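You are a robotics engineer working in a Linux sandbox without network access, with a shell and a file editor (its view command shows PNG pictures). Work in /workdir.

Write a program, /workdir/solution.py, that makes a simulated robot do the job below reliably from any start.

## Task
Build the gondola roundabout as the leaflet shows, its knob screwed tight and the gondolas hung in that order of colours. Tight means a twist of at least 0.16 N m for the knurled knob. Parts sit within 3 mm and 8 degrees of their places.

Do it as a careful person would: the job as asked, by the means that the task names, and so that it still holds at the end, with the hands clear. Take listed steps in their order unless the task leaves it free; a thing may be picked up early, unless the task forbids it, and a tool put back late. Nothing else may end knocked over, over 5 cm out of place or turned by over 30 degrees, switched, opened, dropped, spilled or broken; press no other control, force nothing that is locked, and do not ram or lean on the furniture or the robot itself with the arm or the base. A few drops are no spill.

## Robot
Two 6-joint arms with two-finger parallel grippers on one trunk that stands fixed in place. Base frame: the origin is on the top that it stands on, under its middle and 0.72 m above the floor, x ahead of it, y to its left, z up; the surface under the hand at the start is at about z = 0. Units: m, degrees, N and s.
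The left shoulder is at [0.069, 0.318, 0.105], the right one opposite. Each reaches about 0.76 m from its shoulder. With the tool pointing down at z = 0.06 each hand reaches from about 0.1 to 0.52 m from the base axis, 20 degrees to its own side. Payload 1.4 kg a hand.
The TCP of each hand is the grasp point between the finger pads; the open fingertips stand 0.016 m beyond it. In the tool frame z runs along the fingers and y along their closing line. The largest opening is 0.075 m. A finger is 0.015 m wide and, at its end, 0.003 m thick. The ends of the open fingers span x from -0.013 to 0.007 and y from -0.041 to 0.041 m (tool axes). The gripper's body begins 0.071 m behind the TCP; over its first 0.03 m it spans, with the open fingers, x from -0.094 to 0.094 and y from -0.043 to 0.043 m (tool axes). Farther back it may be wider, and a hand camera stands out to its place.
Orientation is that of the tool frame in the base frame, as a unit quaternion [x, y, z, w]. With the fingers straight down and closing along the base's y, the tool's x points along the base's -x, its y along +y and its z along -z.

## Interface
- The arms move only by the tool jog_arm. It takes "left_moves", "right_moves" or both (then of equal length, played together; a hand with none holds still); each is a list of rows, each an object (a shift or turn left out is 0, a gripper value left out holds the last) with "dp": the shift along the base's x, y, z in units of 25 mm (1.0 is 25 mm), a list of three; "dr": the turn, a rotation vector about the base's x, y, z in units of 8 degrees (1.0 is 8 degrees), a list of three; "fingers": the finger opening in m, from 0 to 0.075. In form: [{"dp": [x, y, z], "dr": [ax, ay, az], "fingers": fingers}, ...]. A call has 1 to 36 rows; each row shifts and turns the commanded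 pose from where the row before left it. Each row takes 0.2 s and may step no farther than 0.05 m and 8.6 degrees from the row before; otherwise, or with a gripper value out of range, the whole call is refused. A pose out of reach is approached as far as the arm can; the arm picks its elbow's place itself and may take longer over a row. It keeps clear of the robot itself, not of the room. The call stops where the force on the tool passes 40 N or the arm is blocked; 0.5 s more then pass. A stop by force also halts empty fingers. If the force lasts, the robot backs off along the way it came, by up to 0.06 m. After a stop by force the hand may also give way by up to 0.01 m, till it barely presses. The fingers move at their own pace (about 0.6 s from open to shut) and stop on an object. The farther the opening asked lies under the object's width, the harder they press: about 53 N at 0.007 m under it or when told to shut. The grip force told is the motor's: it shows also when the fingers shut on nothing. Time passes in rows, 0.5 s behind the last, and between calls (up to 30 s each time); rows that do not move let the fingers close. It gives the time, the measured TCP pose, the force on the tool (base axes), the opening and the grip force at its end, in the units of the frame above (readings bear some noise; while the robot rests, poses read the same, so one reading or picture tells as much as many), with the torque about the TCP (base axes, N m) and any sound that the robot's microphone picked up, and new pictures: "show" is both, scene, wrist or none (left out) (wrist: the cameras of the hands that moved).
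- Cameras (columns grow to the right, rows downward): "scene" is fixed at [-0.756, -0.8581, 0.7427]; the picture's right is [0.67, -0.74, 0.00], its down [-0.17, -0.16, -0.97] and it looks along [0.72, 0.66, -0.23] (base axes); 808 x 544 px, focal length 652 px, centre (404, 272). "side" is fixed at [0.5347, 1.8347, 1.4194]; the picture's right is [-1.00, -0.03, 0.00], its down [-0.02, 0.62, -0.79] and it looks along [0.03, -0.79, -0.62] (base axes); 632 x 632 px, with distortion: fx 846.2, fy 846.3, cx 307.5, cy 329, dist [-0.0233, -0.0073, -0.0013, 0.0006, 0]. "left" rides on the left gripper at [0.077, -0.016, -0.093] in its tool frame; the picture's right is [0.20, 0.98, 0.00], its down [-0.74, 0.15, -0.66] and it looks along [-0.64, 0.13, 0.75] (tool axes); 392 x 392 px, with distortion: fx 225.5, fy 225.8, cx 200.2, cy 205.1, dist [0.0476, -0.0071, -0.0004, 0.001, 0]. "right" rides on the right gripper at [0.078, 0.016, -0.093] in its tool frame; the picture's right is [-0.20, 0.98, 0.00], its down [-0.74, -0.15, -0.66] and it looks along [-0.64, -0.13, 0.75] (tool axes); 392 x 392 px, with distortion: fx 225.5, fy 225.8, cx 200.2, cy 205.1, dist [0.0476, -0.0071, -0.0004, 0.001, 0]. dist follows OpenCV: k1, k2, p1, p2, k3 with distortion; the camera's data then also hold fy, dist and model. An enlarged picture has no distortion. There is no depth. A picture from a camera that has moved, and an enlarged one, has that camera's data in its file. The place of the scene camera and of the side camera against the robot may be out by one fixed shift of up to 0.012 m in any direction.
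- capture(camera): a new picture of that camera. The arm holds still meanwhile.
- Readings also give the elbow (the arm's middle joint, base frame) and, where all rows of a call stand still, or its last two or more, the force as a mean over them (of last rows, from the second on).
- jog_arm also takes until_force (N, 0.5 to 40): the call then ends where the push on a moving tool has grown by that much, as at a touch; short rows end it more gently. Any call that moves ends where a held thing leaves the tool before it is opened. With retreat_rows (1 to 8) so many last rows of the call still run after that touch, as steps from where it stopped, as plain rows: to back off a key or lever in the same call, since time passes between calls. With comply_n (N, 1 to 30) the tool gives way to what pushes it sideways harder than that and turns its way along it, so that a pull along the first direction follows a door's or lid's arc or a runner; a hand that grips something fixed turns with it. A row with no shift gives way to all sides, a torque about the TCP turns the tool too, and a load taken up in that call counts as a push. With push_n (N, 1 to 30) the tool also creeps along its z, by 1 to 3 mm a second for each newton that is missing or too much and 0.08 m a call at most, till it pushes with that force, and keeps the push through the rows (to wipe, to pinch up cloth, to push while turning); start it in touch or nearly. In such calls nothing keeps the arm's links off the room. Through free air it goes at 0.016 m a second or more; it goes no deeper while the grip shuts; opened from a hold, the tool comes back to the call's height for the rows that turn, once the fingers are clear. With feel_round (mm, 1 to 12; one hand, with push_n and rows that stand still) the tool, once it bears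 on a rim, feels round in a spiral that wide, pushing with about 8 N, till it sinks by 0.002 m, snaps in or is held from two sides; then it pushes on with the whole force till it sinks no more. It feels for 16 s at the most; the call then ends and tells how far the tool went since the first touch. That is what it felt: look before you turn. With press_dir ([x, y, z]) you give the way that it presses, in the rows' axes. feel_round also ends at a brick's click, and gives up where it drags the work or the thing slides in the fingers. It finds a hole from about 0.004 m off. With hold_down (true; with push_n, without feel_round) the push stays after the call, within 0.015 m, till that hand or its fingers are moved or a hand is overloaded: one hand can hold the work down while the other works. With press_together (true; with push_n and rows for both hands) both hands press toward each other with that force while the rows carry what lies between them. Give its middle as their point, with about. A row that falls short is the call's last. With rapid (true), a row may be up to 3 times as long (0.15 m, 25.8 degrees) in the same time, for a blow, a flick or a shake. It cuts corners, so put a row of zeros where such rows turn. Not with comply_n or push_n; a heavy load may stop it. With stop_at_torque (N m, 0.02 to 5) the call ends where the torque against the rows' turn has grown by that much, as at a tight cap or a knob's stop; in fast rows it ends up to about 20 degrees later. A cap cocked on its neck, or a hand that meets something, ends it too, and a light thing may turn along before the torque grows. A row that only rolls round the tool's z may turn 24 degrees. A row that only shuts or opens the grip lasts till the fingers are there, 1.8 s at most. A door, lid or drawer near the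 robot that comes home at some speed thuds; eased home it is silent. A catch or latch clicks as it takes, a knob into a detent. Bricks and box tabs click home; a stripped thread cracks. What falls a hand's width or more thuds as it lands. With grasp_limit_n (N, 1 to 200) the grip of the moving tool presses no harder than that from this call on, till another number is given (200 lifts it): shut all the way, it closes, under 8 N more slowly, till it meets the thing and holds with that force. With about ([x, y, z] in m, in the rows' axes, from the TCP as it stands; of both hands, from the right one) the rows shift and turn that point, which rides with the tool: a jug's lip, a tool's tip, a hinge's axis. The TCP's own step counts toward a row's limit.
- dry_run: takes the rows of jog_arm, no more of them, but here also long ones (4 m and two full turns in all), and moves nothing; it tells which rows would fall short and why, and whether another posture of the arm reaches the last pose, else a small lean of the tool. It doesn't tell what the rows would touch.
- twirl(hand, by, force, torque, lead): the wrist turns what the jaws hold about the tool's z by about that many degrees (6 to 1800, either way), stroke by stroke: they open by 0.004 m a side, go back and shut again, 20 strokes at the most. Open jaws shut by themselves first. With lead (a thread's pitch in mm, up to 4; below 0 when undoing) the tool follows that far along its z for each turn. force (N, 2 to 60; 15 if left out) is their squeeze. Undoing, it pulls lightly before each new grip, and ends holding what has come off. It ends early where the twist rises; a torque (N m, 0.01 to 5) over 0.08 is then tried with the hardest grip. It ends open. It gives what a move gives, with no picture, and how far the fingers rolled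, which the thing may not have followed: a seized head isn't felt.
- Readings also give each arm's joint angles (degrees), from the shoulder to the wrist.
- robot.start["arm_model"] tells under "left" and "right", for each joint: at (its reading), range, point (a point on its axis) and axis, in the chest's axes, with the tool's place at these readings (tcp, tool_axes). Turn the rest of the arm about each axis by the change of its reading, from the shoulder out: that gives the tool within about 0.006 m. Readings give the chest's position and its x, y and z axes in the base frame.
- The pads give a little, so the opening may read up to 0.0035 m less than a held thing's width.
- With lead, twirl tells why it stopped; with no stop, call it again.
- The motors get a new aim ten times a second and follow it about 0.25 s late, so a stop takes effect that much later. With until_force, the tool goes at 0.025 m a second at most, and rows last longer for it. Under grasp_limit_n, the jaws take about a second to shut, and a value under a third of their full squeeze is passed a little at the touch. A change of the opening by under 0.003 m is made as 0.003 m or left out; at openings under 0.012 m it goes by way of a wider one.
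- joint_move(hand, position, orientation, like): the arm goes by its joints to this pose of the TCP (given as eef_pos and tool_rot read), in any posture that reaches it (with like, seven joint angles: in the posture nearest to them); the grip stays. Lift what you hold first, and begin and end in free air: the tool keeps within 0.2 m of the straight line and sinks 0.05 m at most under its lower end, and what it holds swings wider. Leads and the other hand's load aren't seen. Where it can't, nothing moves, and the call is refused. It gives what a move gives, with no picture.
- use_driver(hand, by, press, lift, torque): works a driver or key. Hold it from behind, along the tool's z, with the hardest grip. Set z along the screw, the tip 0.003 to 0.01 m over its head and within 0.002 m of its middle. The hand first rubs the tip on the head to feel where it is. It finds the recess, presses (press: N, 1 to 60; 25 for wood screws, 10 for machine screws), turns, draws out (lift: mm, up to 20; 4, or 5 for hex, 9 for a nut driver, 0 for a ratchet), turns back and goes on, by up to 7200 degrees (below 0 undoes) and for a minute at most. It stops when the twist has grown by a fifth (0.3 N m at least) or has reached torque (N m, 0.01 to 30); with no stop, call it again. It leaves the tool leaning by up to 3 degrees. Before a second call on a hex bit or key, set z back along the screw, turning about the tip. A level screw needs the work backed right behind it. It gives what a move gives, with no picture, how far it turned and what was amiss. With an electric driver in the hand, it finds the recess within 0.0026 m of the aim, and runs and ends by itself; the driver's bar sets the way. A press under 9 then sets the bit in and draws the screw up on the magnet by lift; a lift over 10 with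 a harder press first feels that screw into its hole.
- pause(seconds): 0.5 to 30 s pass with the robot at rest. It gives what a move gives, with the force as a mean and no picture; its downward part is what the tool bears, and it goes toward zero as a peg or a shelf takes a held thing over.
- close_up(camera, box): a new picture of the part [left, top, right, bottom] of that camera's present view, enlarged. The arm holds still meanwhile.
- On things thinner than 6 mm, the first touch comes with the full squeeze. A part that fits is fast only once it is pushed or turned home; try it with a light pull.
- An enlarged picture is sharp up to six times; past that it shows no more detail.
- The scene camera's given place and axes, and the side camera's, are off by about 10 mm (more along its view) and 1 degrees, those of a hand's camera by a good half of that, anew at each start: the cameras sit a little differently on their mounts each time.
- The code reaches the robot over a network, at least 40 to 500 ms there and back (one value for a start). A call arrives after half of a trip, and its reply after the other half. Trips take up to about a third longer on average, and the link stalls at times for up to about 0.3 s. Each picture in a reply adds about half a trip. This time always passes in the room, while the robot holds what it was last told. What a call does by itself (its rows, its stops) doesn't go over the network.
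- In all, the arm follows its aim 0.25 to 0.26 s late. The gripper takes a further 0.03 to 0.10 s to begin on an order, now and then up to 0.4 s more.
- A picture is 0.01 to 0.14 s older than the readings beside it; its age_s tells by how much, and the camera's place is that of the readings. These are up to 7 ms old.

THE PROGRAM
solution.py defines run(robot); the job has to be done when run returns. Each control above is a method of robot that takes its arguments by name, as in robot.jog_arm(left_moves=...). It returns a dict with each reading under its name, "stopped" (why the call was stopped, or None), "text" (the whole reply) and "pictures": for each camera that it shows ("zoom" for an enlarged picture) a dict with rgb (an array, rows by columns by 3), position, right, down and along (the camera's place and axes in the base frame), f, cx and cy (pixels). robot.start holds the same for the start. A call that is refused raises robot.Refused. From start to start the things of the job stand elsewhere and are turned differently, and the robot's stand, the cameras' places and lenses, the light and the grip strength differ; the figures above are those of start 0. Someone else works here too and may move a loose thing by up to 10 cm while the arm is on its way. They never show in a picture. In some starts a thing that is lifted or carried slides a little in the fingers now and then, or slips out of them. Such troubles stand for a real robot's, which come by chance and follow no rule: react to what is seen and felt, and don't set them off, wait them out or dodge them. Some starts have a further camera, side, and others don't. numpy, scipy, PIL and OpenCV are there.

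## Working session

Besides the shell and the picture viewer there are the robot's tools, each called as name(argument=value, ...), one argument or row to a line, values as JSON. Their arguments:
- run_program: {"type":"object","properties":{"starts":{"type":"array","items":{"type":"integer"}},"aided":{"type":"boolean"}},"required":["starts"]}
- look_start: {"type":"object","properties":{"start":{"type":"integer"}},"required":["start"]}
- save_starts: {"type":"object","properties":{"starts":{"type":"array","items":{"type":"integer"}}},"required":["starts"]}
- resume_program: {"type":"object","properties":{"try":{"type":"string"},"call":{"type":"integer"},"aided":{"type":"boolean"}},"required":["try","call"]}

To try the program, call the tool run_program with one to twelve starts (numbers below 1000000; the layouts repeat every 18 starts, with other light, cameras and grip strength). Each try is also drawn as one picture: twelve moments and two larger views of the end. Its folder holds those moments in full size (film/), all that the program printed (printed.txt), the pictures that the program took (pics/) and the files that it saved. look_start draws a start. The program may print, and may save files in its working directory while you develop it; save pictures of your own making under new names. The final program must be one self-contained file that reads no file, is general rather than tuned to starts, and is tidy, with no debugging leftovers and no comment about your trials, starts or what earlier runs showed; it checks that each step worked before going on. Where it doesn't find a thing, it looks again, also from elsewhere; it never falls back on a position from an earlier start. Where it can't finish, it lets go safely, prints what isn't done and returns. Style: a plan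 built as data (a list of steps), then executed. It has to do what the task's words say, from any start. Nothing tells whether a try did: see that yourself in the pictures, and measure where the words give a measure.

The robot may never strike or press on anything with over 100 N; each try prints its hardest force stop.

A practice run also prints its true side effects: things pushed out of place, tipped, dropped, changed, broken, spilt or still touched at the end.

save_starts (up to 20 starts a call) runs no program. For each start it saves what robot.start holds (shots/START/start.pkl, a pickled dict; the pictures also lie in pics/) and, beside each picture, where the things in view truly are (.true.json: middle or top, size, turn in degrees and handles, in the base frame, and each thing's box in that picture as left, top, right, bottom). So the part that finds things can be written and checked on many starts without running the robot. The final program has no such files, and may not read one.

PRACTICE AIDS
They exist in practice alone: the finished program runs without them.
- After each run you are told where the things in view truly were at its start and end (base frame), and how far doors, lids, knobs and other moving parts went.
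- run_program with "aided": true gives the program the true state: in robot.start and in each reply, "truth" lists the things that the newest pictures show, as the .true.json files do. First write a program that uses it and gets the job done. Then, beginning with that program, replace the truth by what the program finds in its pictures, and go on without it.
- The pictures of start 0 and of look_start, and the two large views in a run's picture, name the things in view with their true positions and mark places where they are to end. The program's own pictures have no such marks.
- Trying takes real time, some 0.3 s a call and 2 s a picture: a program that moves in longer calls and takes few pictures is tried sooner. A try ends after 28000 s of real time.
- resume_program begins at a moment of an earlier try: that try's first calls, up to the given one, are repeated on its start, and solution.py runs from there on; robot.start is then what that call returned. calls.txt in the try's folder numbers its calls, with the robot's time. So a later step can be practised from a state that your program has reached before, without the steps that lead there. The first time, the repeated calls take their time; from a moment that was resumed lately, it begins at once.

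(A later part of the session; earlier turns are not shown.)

View /workdir/dev/m.png

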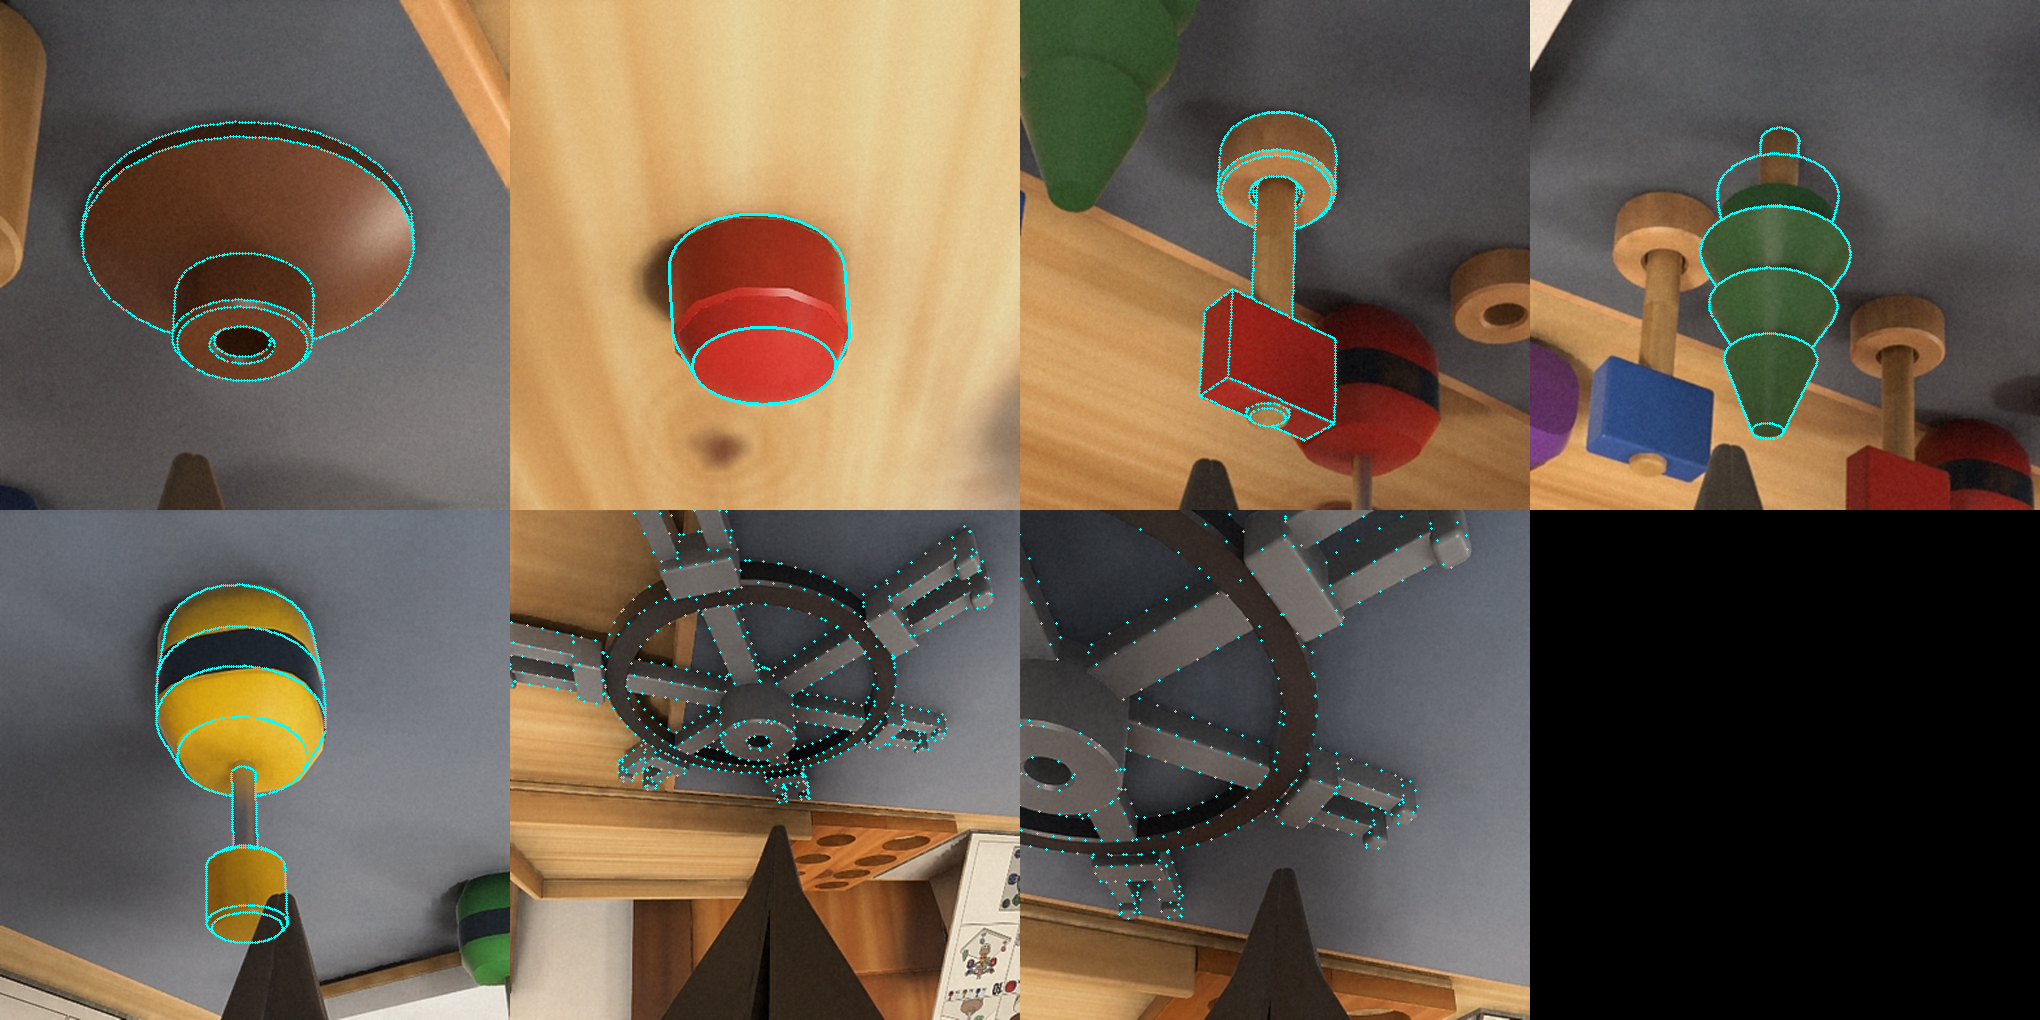

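```bash
cd /workdir && ls -la . src dev runs && wc -l src/*.py dev/*.py
```

```text
.:
total 44
drwxr-xr-x  8 agent agent 4096 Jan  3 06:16 .
drwxr-xr-x 22 root  root  4096 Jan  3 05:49 ..
drwxr-xr-x  2 agent agent 4096 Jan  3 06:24 dev
drwxr-xr-x  2 agent agent 4096 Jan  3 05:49 pics
drwxr-xr-x 22 agent agent 4096 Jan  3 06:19 runs
drwxr-xr-x 20 agent agent 4096 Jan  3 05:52 shots
-rw-r--r--  1 agent agent 7919 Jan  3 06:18 solution.py
drwxr-xr-x  2 agent agent 4096 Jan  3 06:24 src
drwxr-xr-x  3 agent agent 4096 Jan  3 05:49 start0

dev:
total 27148
drwxr-xr-x 2 agent agent     4096 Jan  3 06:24 .
drwxr-xr-x 8 agent agent     4096 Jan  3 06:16 ..
-rw-r--r-- 1 agent agent 23405743 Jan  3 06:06 ba.pkl
-rw-r--r-- 1 agent agent     1694 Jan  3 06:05 ba0.py
-rw-r--r-- 1 agent agent     1602 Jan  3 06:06 ba1.py
-rw-r--r-- 1 agent agent    20338 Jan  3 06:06 ba2.pkl
-rw-r--r-- 1 agent agent     1944 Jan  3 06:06 ba2.py
-rw-r--r-- 1 agent agent     2735 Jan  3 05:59 base0.py
-rw-r--r-- 1 agent agent     4679 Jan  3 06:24 dims.py
-rw-r--r-- 1 agent agent     1935 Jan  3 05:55 kin.py
-rw-r--r-- 1 agent agent      777 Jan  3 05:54 kin0.py
-rw-r--r-- 1 agent agent      460 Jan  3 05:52 lay.py
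-rw-r--r-- 1 agent agent     1151 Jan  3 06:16 lib.py
-rw-r--r-- 1 agent agent  2266183 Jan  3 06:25 m.png
-rw-r--r-- 1 agent agent  2025062 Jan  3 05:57 m2.png
-rw-r--r-- 1 agent agent      756 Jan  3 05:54 mont.py
-rw-r--r-- 1 agent agent     3186 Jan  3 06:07 sv.py
-rw-r--r-- 1 agent agent      615 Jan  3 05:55 t1.py
-rw-r--r-- 1 agent agent      317 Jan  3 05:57 t2.py
-rw-r--r-- 1 agent agent      920 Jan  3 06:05 t3.py
-rw-r--r-- 1 agent agent     1129 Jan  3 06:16 t4.py

runs:
total 88
drwxr-xr-x 22 agent agent 4096 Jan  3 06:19 .
drwxr-xr-x  8 agent agent 4096 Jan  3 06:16 ..
drwxr-xr-x  4 agent agent 4096 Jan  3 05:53 002_start0
drwxr-xr-x  4 agent agent 4096 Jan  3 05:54 003_start0
drwxr-xr-x  4 agent agent 4096 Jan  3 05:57 004_start0
drwxr-xr-x  4 agent agent 4096 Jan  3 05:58 005_start12
drwxr-xr-x  4 agent agent 4096 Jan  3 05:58 005_start7
drwxr-xr-x  4 agent agent 4096 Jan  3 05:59 006_start12
drwxr-xr-x  4 agent agent 4096 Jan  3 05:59 006_start7
drwxr-xr-x  4 agent agent 4096 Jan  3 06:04 007_start0
drwxr-xr-x  4 agent agent 4096 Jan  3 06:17 008_start0
drwxr-xr-x  4 agent agent 4096 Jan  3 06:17 008_start1
drwxr-xr-x  4 agent agent 4096 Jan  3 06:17 008_start2
drwxr-xr-x  4 agent agent 4096 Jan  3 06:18 008_start3
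drwxr-xr-x  4 agent agent 4096 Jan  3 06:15 008_start4
drwxr-xr-x  4 agent agent 4096 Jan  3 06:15 008_start5
drwxr-xr-x  4 agent agent 4096 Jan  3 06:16 008_start6
drwxr-xr-x  4 agent agent 4096 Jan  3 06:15 008_start7
drwxr-xr-x  4 agent agent 4096 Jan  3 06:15 008_start8
drwxr-xr-x  4 agent agent 4096 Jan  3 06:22 009_start0
drwxr-xr-x  4 agent agent 4096 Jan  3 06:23 009_start2
drwxr-xr-x  4 agent agent 4096 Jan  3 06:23 009_start4

src:
total 48
drwxr-xr-x 2 agent agent 4096 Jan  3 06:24 .
drwxr-xr-x 8 agent agent 4096 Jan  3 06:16 ..
-rw-r--r-- 1 agent agent 7773 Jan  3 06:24 a_geometry.py
-rw-r--r-- 1 agent agent 9613 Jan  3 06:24 b_views.py
-rw-r--r-- 1 agent agent 5149 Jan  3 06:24 c_shapes.py
-rw-r--r-- 1 agent agent 9829 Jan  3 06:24 e_fitting.py
  215 src/a_geometry.py
  193 src/b_views.py
  100 src/c_shapes.py
  202 src/e_fitting.py
   31 dev/ba0.py
   25 dev/ba1.py
   32 dev/ba2.py
   50 dev/base0.py
   57 dev/dims.py
   38 dev/kin.py
   15 dev/kin0.py
    6 dev/lay.py
   21 dev/lib.py
   14 dev/mont.py
   43 dev/sv.py
   10 dev/t1.py
    7 dev/t2.py
   19 dev/t3.py
   19 dev/t4.py
 1097 total
```

```bash
cd /workdir && cat src/a_geometry.py src/b_views.py
```

```text
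"""Builds the gondola roundabout of the leaflet.

The hands first survey the table, which also calibrates the arms. Then the steps of PLAN are
carried out one by one: a part is found, brought within the left hand's reach and stood upright
if need be, fitted under the eyes of both hand cameras, and checked. Units: m, degrees, N.
"""
import itertools
import math
from dataclasses import dataclass, field

import cv2
import numpy as np
from scipy import ndimage
from scipy.optimize import least_squares
from scipy.spatial.transform import Rotation

MM = 0.001
UP = np.array([0.0, 0.0, 1.0])


class Trouble(Exception):
    """Something did not go as planned; the step may be tried again."""


# ---------------------------------------------------------------- poses (4 x 4 matrices)

def turn(axis, degrees):
    """A turn about the x (0), y (1) or z (2) axis."""
    c, s = math.cos(math.radians(degrees)), math.sin(math.radians(degrees))
    i, j = (axis + 1) % 3, (axis + 2) % 3
    pose = np.eye(4)
    pose[i, i], pose[i, j], pose[j, i], pose[j, j] = c, -s, s, c
    return pose


def shift(vector):
    pose = np.eye(4)
    pose[:3, 3] = vector
    return pose


def pose_of(position, rotvec=(0, 0, 0)):
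    pose = shift(position)
    pose[:3, :3] = cv2.Rodrigues(np.radians(np.asarray(rotvec, float)))[0]
    return pose


def inverse(pose):
    back = np.eye(4)
    back[:3, :3] = pose[:3, :3].T
    back[:3, 3] = -pose[:3, 3] @ pose[:3, :3]
    return back


def apply(pose, points):
    return np.asarray(points, float) @ pose[:3, :3].T + pose[:3, 3]


def raised(pose, height):
    return shift(UP * height) @ pose


def difference(start, end):
    """The shift and the rotation vector, in base axes, that lead from one pose to another."""
    rotvec = Rotation.from_matrix(end[:3, :3] @ start[:3, :3].T).as_rotvec(degrees=True)
    return end[:3, 3] - start[:3, 3], rotvec


def moved(pose, by, rotvec=(0, 0, 0)):
    """The pose shifted, and turned about its own origin, in base axes."""
    result = pose_of((0, 0, 0), rotvec) @ pose
    result[:3, 3] = pose[:3, 3] + by
    return result


def norm(vector):
    return np.linalg.norm(vector, axis=-1)


def unit(vector):
    return vector / np.maximum(np.linalg.norm(vector, axis=-1, keepdims=True), 1e-12)


def wrap(degrees, period=360.0):
    return (degrees + period / 2) % period - period / 2


def bearing(vector):
    return math.degrees(math.atan2(vector[1], vector[0]))


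def heading(degrees):
    return np.array([math.cos(math.radians(degrees)), math.sin(math.radians(degrees)), 0.0])


def lean(pose):
    """The angle between a pose's z axis and the vertical."""
    return math.degrees(math.acos(min(1.0, max(-1.0, pose[2, 2]))))


def upright(position, yaw=0.0):
    return shift(position) @ turn(2, yaw)


def pointing(yaw, tilt):
    """The tool pointing down, its fingers then swung by tilt toward the bearing yaw."""
    return turn(2, yaw) @ turn(1, 180 - tilt)


# ---------------------------------------------------------------- kinematics

UPPER_ARM, FOREARM, WRIST_LINK = 0.264, (0.245, 0.0, 0.06), 0.074
TCP_FROM_WRIST = np.array([0.0441, 0.0, 0.1662])
LINK_MASSES = (1.47, 0.98, 0.47, 0.4, 0.7)
SAG = np.array([0.0, 0.065, 0.065, 0.4, 0.35, 0.0])  # degrees per N m of gravity load


class Kinematics:
    """One arm. Joints: yaw, shoulder, elbow, wrist pitch, wrist swing, roll.

    flange() is the pose that the robot reads; camera() and tool() add what calibration found.
    """

    def __init__(self, side, start):
        self.side, self.sign = side, 1 if side == "left" else -1
        model = start["arm_model"][side]
        self.foot = np.array([*model["point"][0][:2], 0.0]) + start["chest position"]
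        ends = [self.joints_of(angles) for angles in np.transpose(model["range"])]
        self.low, self.high = np.min(ends, 0), np.max(ends, 0)
        read = self.flange(self.joints_of(model["at"]))
        self.told_mount = inverse(read) @ camera_pose(start["pictures"][side])
        self.mount = self.told_mount
        self.camera_in_tool = self.told_mount
        self.offsets, self.sag = np.zeros(6), SAG
        self.white = np.ones(3)

    def joints_of(self, angles):
        s = self.sign
        return np.array([-s * angles[0], angles[1], angles[3], angles[4],
                         s * (angles[5] - 90), -s * angles[6]])

    def frames(self, q):
        """The frames behind each of the six joints, and the flange."""
        yaw = shift(self.foot) @ turn(2, q[0])
        shoulder = yaw @ shift((0.02, 0, 0)) @ turn(1, q[1])
        elbow = shoulder @ shift((0, 0, UPPER_ARM)) @ turn(1, q[2] - 90)
        pitch = elbow @ shift(FOREARM) @ turn(1, q[3])
        swing = pitch @ shift((WRIST_LINK, 0, 0)) @ turn(2, q[4])
        roll = swing @ turn(0, q[5])
        return yaw, shoulder, elbow, pitch, swing, roll, roll @ turn(1, 90) @ shift(TCP_FROM_WRIST)

    def flange(self, q):
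        return self.frames(q)[-1]

    def flange_joints(self, pose):
        """The joints that give this flange pose, whatever their limits; None if out of reach."""
        wrist = pose[:3, 3] - pose[:3, :3] @ TCP_FROM_WRIST - self.foot
        yaw = bearing(wrist)
        m = turn(2, -yaw) @ pose
        swing = math.degrees(math.asin(max(-1.0, min(1.0, m[1, 2]))))
        pitch = math.atan2(-m[2, 2], m[0, 2])
        roll = math.degrees(math.atan2(m[1, 0], m[1, 1]))
        out = math.hypot(wrist[0], wrist[1]) - 0.02 - WRIST_LINK * math.cos(pitch)
        high = wrist[2] + WRIST_LINK * math.sin(pitch)
        fore = math.hypot(*FOREARM)
        cosine = (out * out + high * high - UPPER_ARM ** 2 - fore ** 2) / (2 * UPPER_ARM * fore)
        if abs(cosine) > 1:
            return None
        bend = math.acos(cosine)
        shoulder = math.degrees(math.atan2(out, high)
                                - math.atan2(fore * math.sin(bend), UPPER_ARM + fore * cosine))
        elbow = math.degrees(bend + math.atan2(FOREARM[2], FOREARM[0]))
        return np.array([yaw, shoulder, elbow, math.degrees(pitch) - shoulder - elbow + 90, swing, roll])

    def slack(self, q):
        """Degrees left to the nearest joint limit."""
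        return -180.0 if q is None else min((q - self.low).min(), (self.high - q).min())

    def axes(self, q):
        """A point on each joint's axis, the axes, and the flange."""
        frames = self.frames(q)
        return (np.array([f[:3, 3] for f in frames[:6]]),
                np.array([f[:3, k] for f, k in zip(frames, (2, 1, 1, 1, 2, 0))]), frames[6])

    def weight_torques(self, q):
        at, axes, flange = self.axes(q)
        centres = np.array([(at[1] + at[2]) / 2, (at[2] + at[3]) / 2, (at[3] + at[4]) / 2, at[4],
                            apply(flange, (-0.044, 0, -0.09))])
        carried = np.triu(np.ones((6, 5)), -1) * LINK_MASSES
        lever = carried @ centres - carried.sum(1)[:, None] * at
        return 9.81 * (axes[:, 1] * lever[:, 0] - axes[:, 0] * lever[:, 1])

    def bent(self, q):
        """How far the joints truly are from their readings."""
        return self.offsets + self.sag * self.weight_torques(q)

    def camera(self, q):
        return self.flange(q + self.bent(q)) @ self.mount

    def tool(self, q):
        return self.camera(q) @ inverse(self.camera_in_tool)

    def joints(self, tool):
        """The readings at which the tool truly has this pose; None if out of reach."""
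        true = self.flange_joints(tool @ self.camera_in_tool @ inverse(self.mount))
        return None if true is None else true - self.bent(true - self.offsets)


def camera_pose(picture):
    pose = shift(picture["position"])
    axes = np.transpose([picture["right"], picture["down"], picture["along"]])
    pose[:3, :3] = Rotation.from_matrix(axes).as_matrix()
    return pose


# ---------------------------------------------------------------- the gripper's shape (tool frame)

# Cross-sections of a finger: z, x of its back edge, x of its front edge, thickness.
FINGER = np.array([(16, -5, 6, 3), (-5, -23, 6.5, 6), (-20, -36, 7, 11), (-35, -49, 7, 18),
                   (-45, -66, 7, 23), (-53, -94, 7, 26), (-70, -94, 7, 27)]) * MM
GRIPPER_PLATE = np.array(list(itertools.product((-94, 7), (-46, 46), (-87, -63)))) * MM


def gripper_blocks(opening):
    """The corners of convex blocks that make up the fingers and their plate."""
    blocks = [GRIPPER_PLATE]
    for side in (-1, 1):
        rings = [[(x, side * (opening / 2 + y), z) for x in (back, front) for y in (0, thick)]
                 for z, back, front, thick in FINGER]
        blocks += [np.array(a + b) for a, b in zip(rings, rings[1:])]
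    return blocks


# ---------------------------------------------------------------- pictures

class View:
    """A picture with its camera. Hand cameras are placed by the calibrated kinematics."""

    def __init__(self, picture, kin=None, opening=0.0):
        self.rgb = np.ascontiguousarray(picture["rgb"], np.uint8)
        self.size = np.array(self.rgb.shape[1::-1])
        self.focal = np.array([picture["f"], picture.get("fy", picture["f"])])
        self.centre = np.array([picture["cx"], picture["cy"]]) - 0.5
        self.dist = np.array(picture["dist"], float) if "dist" in picture else None
        self.kin, self.opening, self.cache = kin, opening, {}
        self.pose = camera_pose(picture)
        self.clear = np.ones(self.rgb.shape[:2], np.uint8)
        if kin:
            self.q = kin.flange_joints(self.pose @ inverse(kin.told_mount))
            self.place()

    def place(self):
        self.pose = self.kin.camera(self.q)
        self.tool = self.pose @ inverse(self.kin.camera_in_tool)

    def hide(self, blocks, margin):
        """Marks what these convex blocks cover, and margin pixels round it, as not to be used."""
        covered = np.zeros_like(self.clear)
        for corners in blocks:
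            if self.depth(corners).min() > 0.01:
                outline = np.clip(self.project(corners), -20000, 20000).round().astype(np.int32)
                cv2.fillConvexPoly(covered, cv2.convexHull(outline), 1)
        self.clear[cv2.distanceTransform(1 - covered, cv2.DIST_L2, 3) <= margin] = 0

    def hide_own_gripper(self, margin):
        """margin is in metres at the fingertips."""
        self.clear[:] = 1
        self.hide([apply(self.tool, block) for block in gripper_blocks(self.opening)],
                  margin / 0.12 * self.focal[0])

    def depth(self, points):
        return (np.asarray(points, float) - self.pose[:3, 3]) @ self.pose[:3, 2]

    def project(self, points):
        local = (np.asarray(points, float) - self.pose[:3, 3]) @ self.pose[:3, :3]
        flat = local[..., :2] / np.maximum(local[..., 2:], 1e-4)
        if self.dist is not None:
            k1, k2, p1, p2 = self.dist[:4]
            near = np.clip(flat, -1.2, 1.2)
            x, y = near[..., 0], near[..., 1]
            r2 = x * x + y * y
            flat = flat * (1 + k1 * r2 + k2 * r2 * r2)[..., None] + np.stack(
                [2 * p1 * x * y + p2 * (r2 + 2 * x * x), p1 * (r2 + 2 * y * y) + 2 * p2 * x * y], -1)
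        return flat * self.focal + self.centre

    def local_rays(self, pixels):
        flat = (np.reshape(pixels, (-1, 2)).astype(float) - self.centre) / self.focal
        if self.dist is not None:
            flat = cv2.undistortPoints(flat[:, None], np.eye(3), self.dist)[:, 0]
        return unit(np.c_[flat, np.ones(len(flat))])

    def on_level(self, pixels, height):
        """Where the rays of these pixels meet a level plane."""
        rays = self.local_rays(pixels) @ self.pose[:3, :3].T
        return self.pose[:3, 3] + rays * ((height - self.pose[2, 3]) / np.minimum(rays[:, 2:], -1e-3))

    def shows(self, pixels, border=1):
        inside = ((pixels >= border) & (pixels <= self.size - 1 - border)).all(-1)
        index = np.clip(pixels, 0, self.size - 1).round().astype(int)
        return inside & (self.clear[index[..., 1], index[..., 0]] > 0)

    def scale(self, point):
        """Pixels per metre at a point."""
        return self.focal[0] / max(self.depth(point), 0.02)


def sample(image, pixels):
    """Interpolated values of an image at an array of pixel positions."""
    flat = np.reshape(pixels, (-1, 2)).astype(np.float32)
    width = 1024
    grid = np.resize(flat, (-(-len(flat) // width), width, 2))
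    values = cv2.remap(image, grid, None, cv2.INTER_LINEAR, borderMode=cv2.BORDER_REPLICATE)
    return values.reshape(grid.shape[0] * width, -1)[:len(flat)].reshape(pixels.shape[:-1] + image.shape[2:])


# ---------------------------------------------------------------- calibration of the arms

def match_features(views):
    """Pairs of rays to the same speck of texture: two view numbers and two camera-frame rays."""
    sift, matcher = cv2.SIFT_create(contrastThreshold=0.015), cv2.BFMatcher()
    found = []
    for view in views:
        keys, marks = sift.detectAndCompute(cv2.cvtColor(view.rgb, cv2.COLOR_RGB2GRAY), view.clear)
        found.append((view.local_rays(np.array([k.pt for k in keys]) - 0.25),
                      np.sqrt(marks / marks.sum(1, keepdims=True))) if len(keys) > 20 else None)
    pairs = []
    for i, j in itertools.combinations([k for k, f in enumerate(found) if f], 2):
        same = np.array([(a.queryIdx, a.trainIdx) for a, b in matcher.knnMatch(found[i][1], found[j][1], 2)
                         if a.distance < 0.78 * b.distance])
        if len(same) < 12 or norm(views[i].pose[:3, 3] - views[j].pose[:3, 3]) < 0.02:
            continue
        a, b = found[i][0][same[:, 0]], found[j][0][same[:, 1]]
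        agree = cv2.findEssentialMat(a[:, :2] / a[:, 2:], b[:, :2] / b[:, 2:], np.eye(3), cv2.RANSAC,
                                     0.999, 1 / views[i].focal[0])[1]
        if agree is not None and agree.sum() >= 12:
            pairs += [(i, j, a[k], b[k]) for k in np.flatnonzero(agree)]
    if len(pairs) < 200:
        raise Trouble("the hand cameras show too little to calibrate the arms")
    return [np.array(column) for column in zip(*pairs)]


def calibrate_arms(kins, views):
    """Fits joint offsets, sag and camera mounts so that all views agree, and the table is level."""
    first, second, rays_a, rays_b = match_features(views)
    spread = np.tile([1.0] * 6 + [8 * MM] * 3 + [3.0] * 3 + [0.3] * 2, len(kins))

    def place(x):
        for kin, values in zip(kins, (x * spread).reshape(len(kins), -1)):
            kin.offsets = values[:6]
            kin.mount = moved(kin.told_mount, values[6:9], values[9:12])
            kin.sag = SAG * (1 + np.repeat(values[12:], 3))
        poses = np.array([view.kin.camera(view.q) for view in views])
        return (poses[first, :3, 3], np.einsum("nij,nj->ni", poses[first, :3, :3], rays_a),
                poses[second, :3, 3], np.einsum("nij,nj->ni", poses[second, :3, :3], rays_b))

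    def misses(x):
        """Angles by which rays miss each other: sideways, and in meeting on the table top."""
        p, a, q, b = place(x)
        base = q - p
        sideways = (base * np.cross(a, b)).sum(1) / np.hypot(norm(np.cross(b, base)), norm(np.cross(a, base)))
        far_a, far_b = p[:, 2] / np.maximum(-a[:, 2], 0.05), q[:, 2] / np.maximum(-b[:, 2], 0.05)
        gap = p + a * far_a[:, None] - q - b * far_b[:, None]
        across = unit(np.cross(a + b, np.cross(base, a + b)))
        return sideways, (gap * across).sum(1) / np.hypot(far_a, far_b)

    x, noise = np.zeros(len(spread)), 0.001
    on_table = np.zeros(len(first), bool)
    for round_ in range(16):
        if round_ >= 10:
            on_table = table_points(*place(x), np.abs(misses(x)[0]) < 2 * noise)

        def residuals(values):
            sideways, level = misses(values)
            return np.r_[sideways, level[on_table]]

        now = residuals(x)
        weight = 1 / np.sqrt(1 + (now / max(noise, 0.06 * 0.55 ** round_)) ** 2) / (8 * noise)
        slopes = np.array([residuals(x + 1e-3 * e) - now for e in np.eye(len(x))]).T * (weight / 1e-3)[:, None]
        x = x - np.linalg.solve(slopes.T @ slopes + np.eye(len(x)), slopes.T @ (now * weight) + x)
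    if np.median(np.abs(misses(x)[0])) > 3 * noise:
        raise Trouble("the arms' calibration did not settle")
    for view in views:
        view.place()
    points, angle = meeting_points(*place(x))
    return points[(angle > 0.15) & (np.abs(misses(x)[0]) < 2 * noise)]


def meeting_points(p, a, q, b):
    """Where pairs of rays come closest, and the sine of the angle between them."""
    normal = np.cross(a, b)
    sine = np.maximum(norm(normal), 1e-6)
    return p + a * ((np.cross(q - p, b) * normal).sum(1) / sine ** 2)[:, None], sine


def table_points(p, a, q, b, trusted):
    """Which ray pairs meet on the table top, taken as the fullest plane near z = 0."""
    points, angle = meeting_points(p, a, q, b)
    usable = trusted & (angle > 0.15) & (np.abs(points[:, 2]) < 0.03) & (np.maximum(a[:, 2], b[:, 2]) < -0.45)
    if usable.sum() < 30:
        return np.zeros(len(points), bool)
    rows = np.c_[points[:, :2], np.ones(len(points))]
    picks = np.random.default_rng(0).choice(np.flatnonzero(usable), (300, 3))
    planes = [np.linalg.lstsq(rows[k], points[k, 2], rcond=None)[0] for k in picks]
    near = [usable & (np.abs(rows @ plane - points[:, 2]) < 3 * MM) for plane in planes
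            if norm(plane[:2]) < 0.02]
    return max(near, key=np.sum, default=np.zeros(len(points), bool))
```

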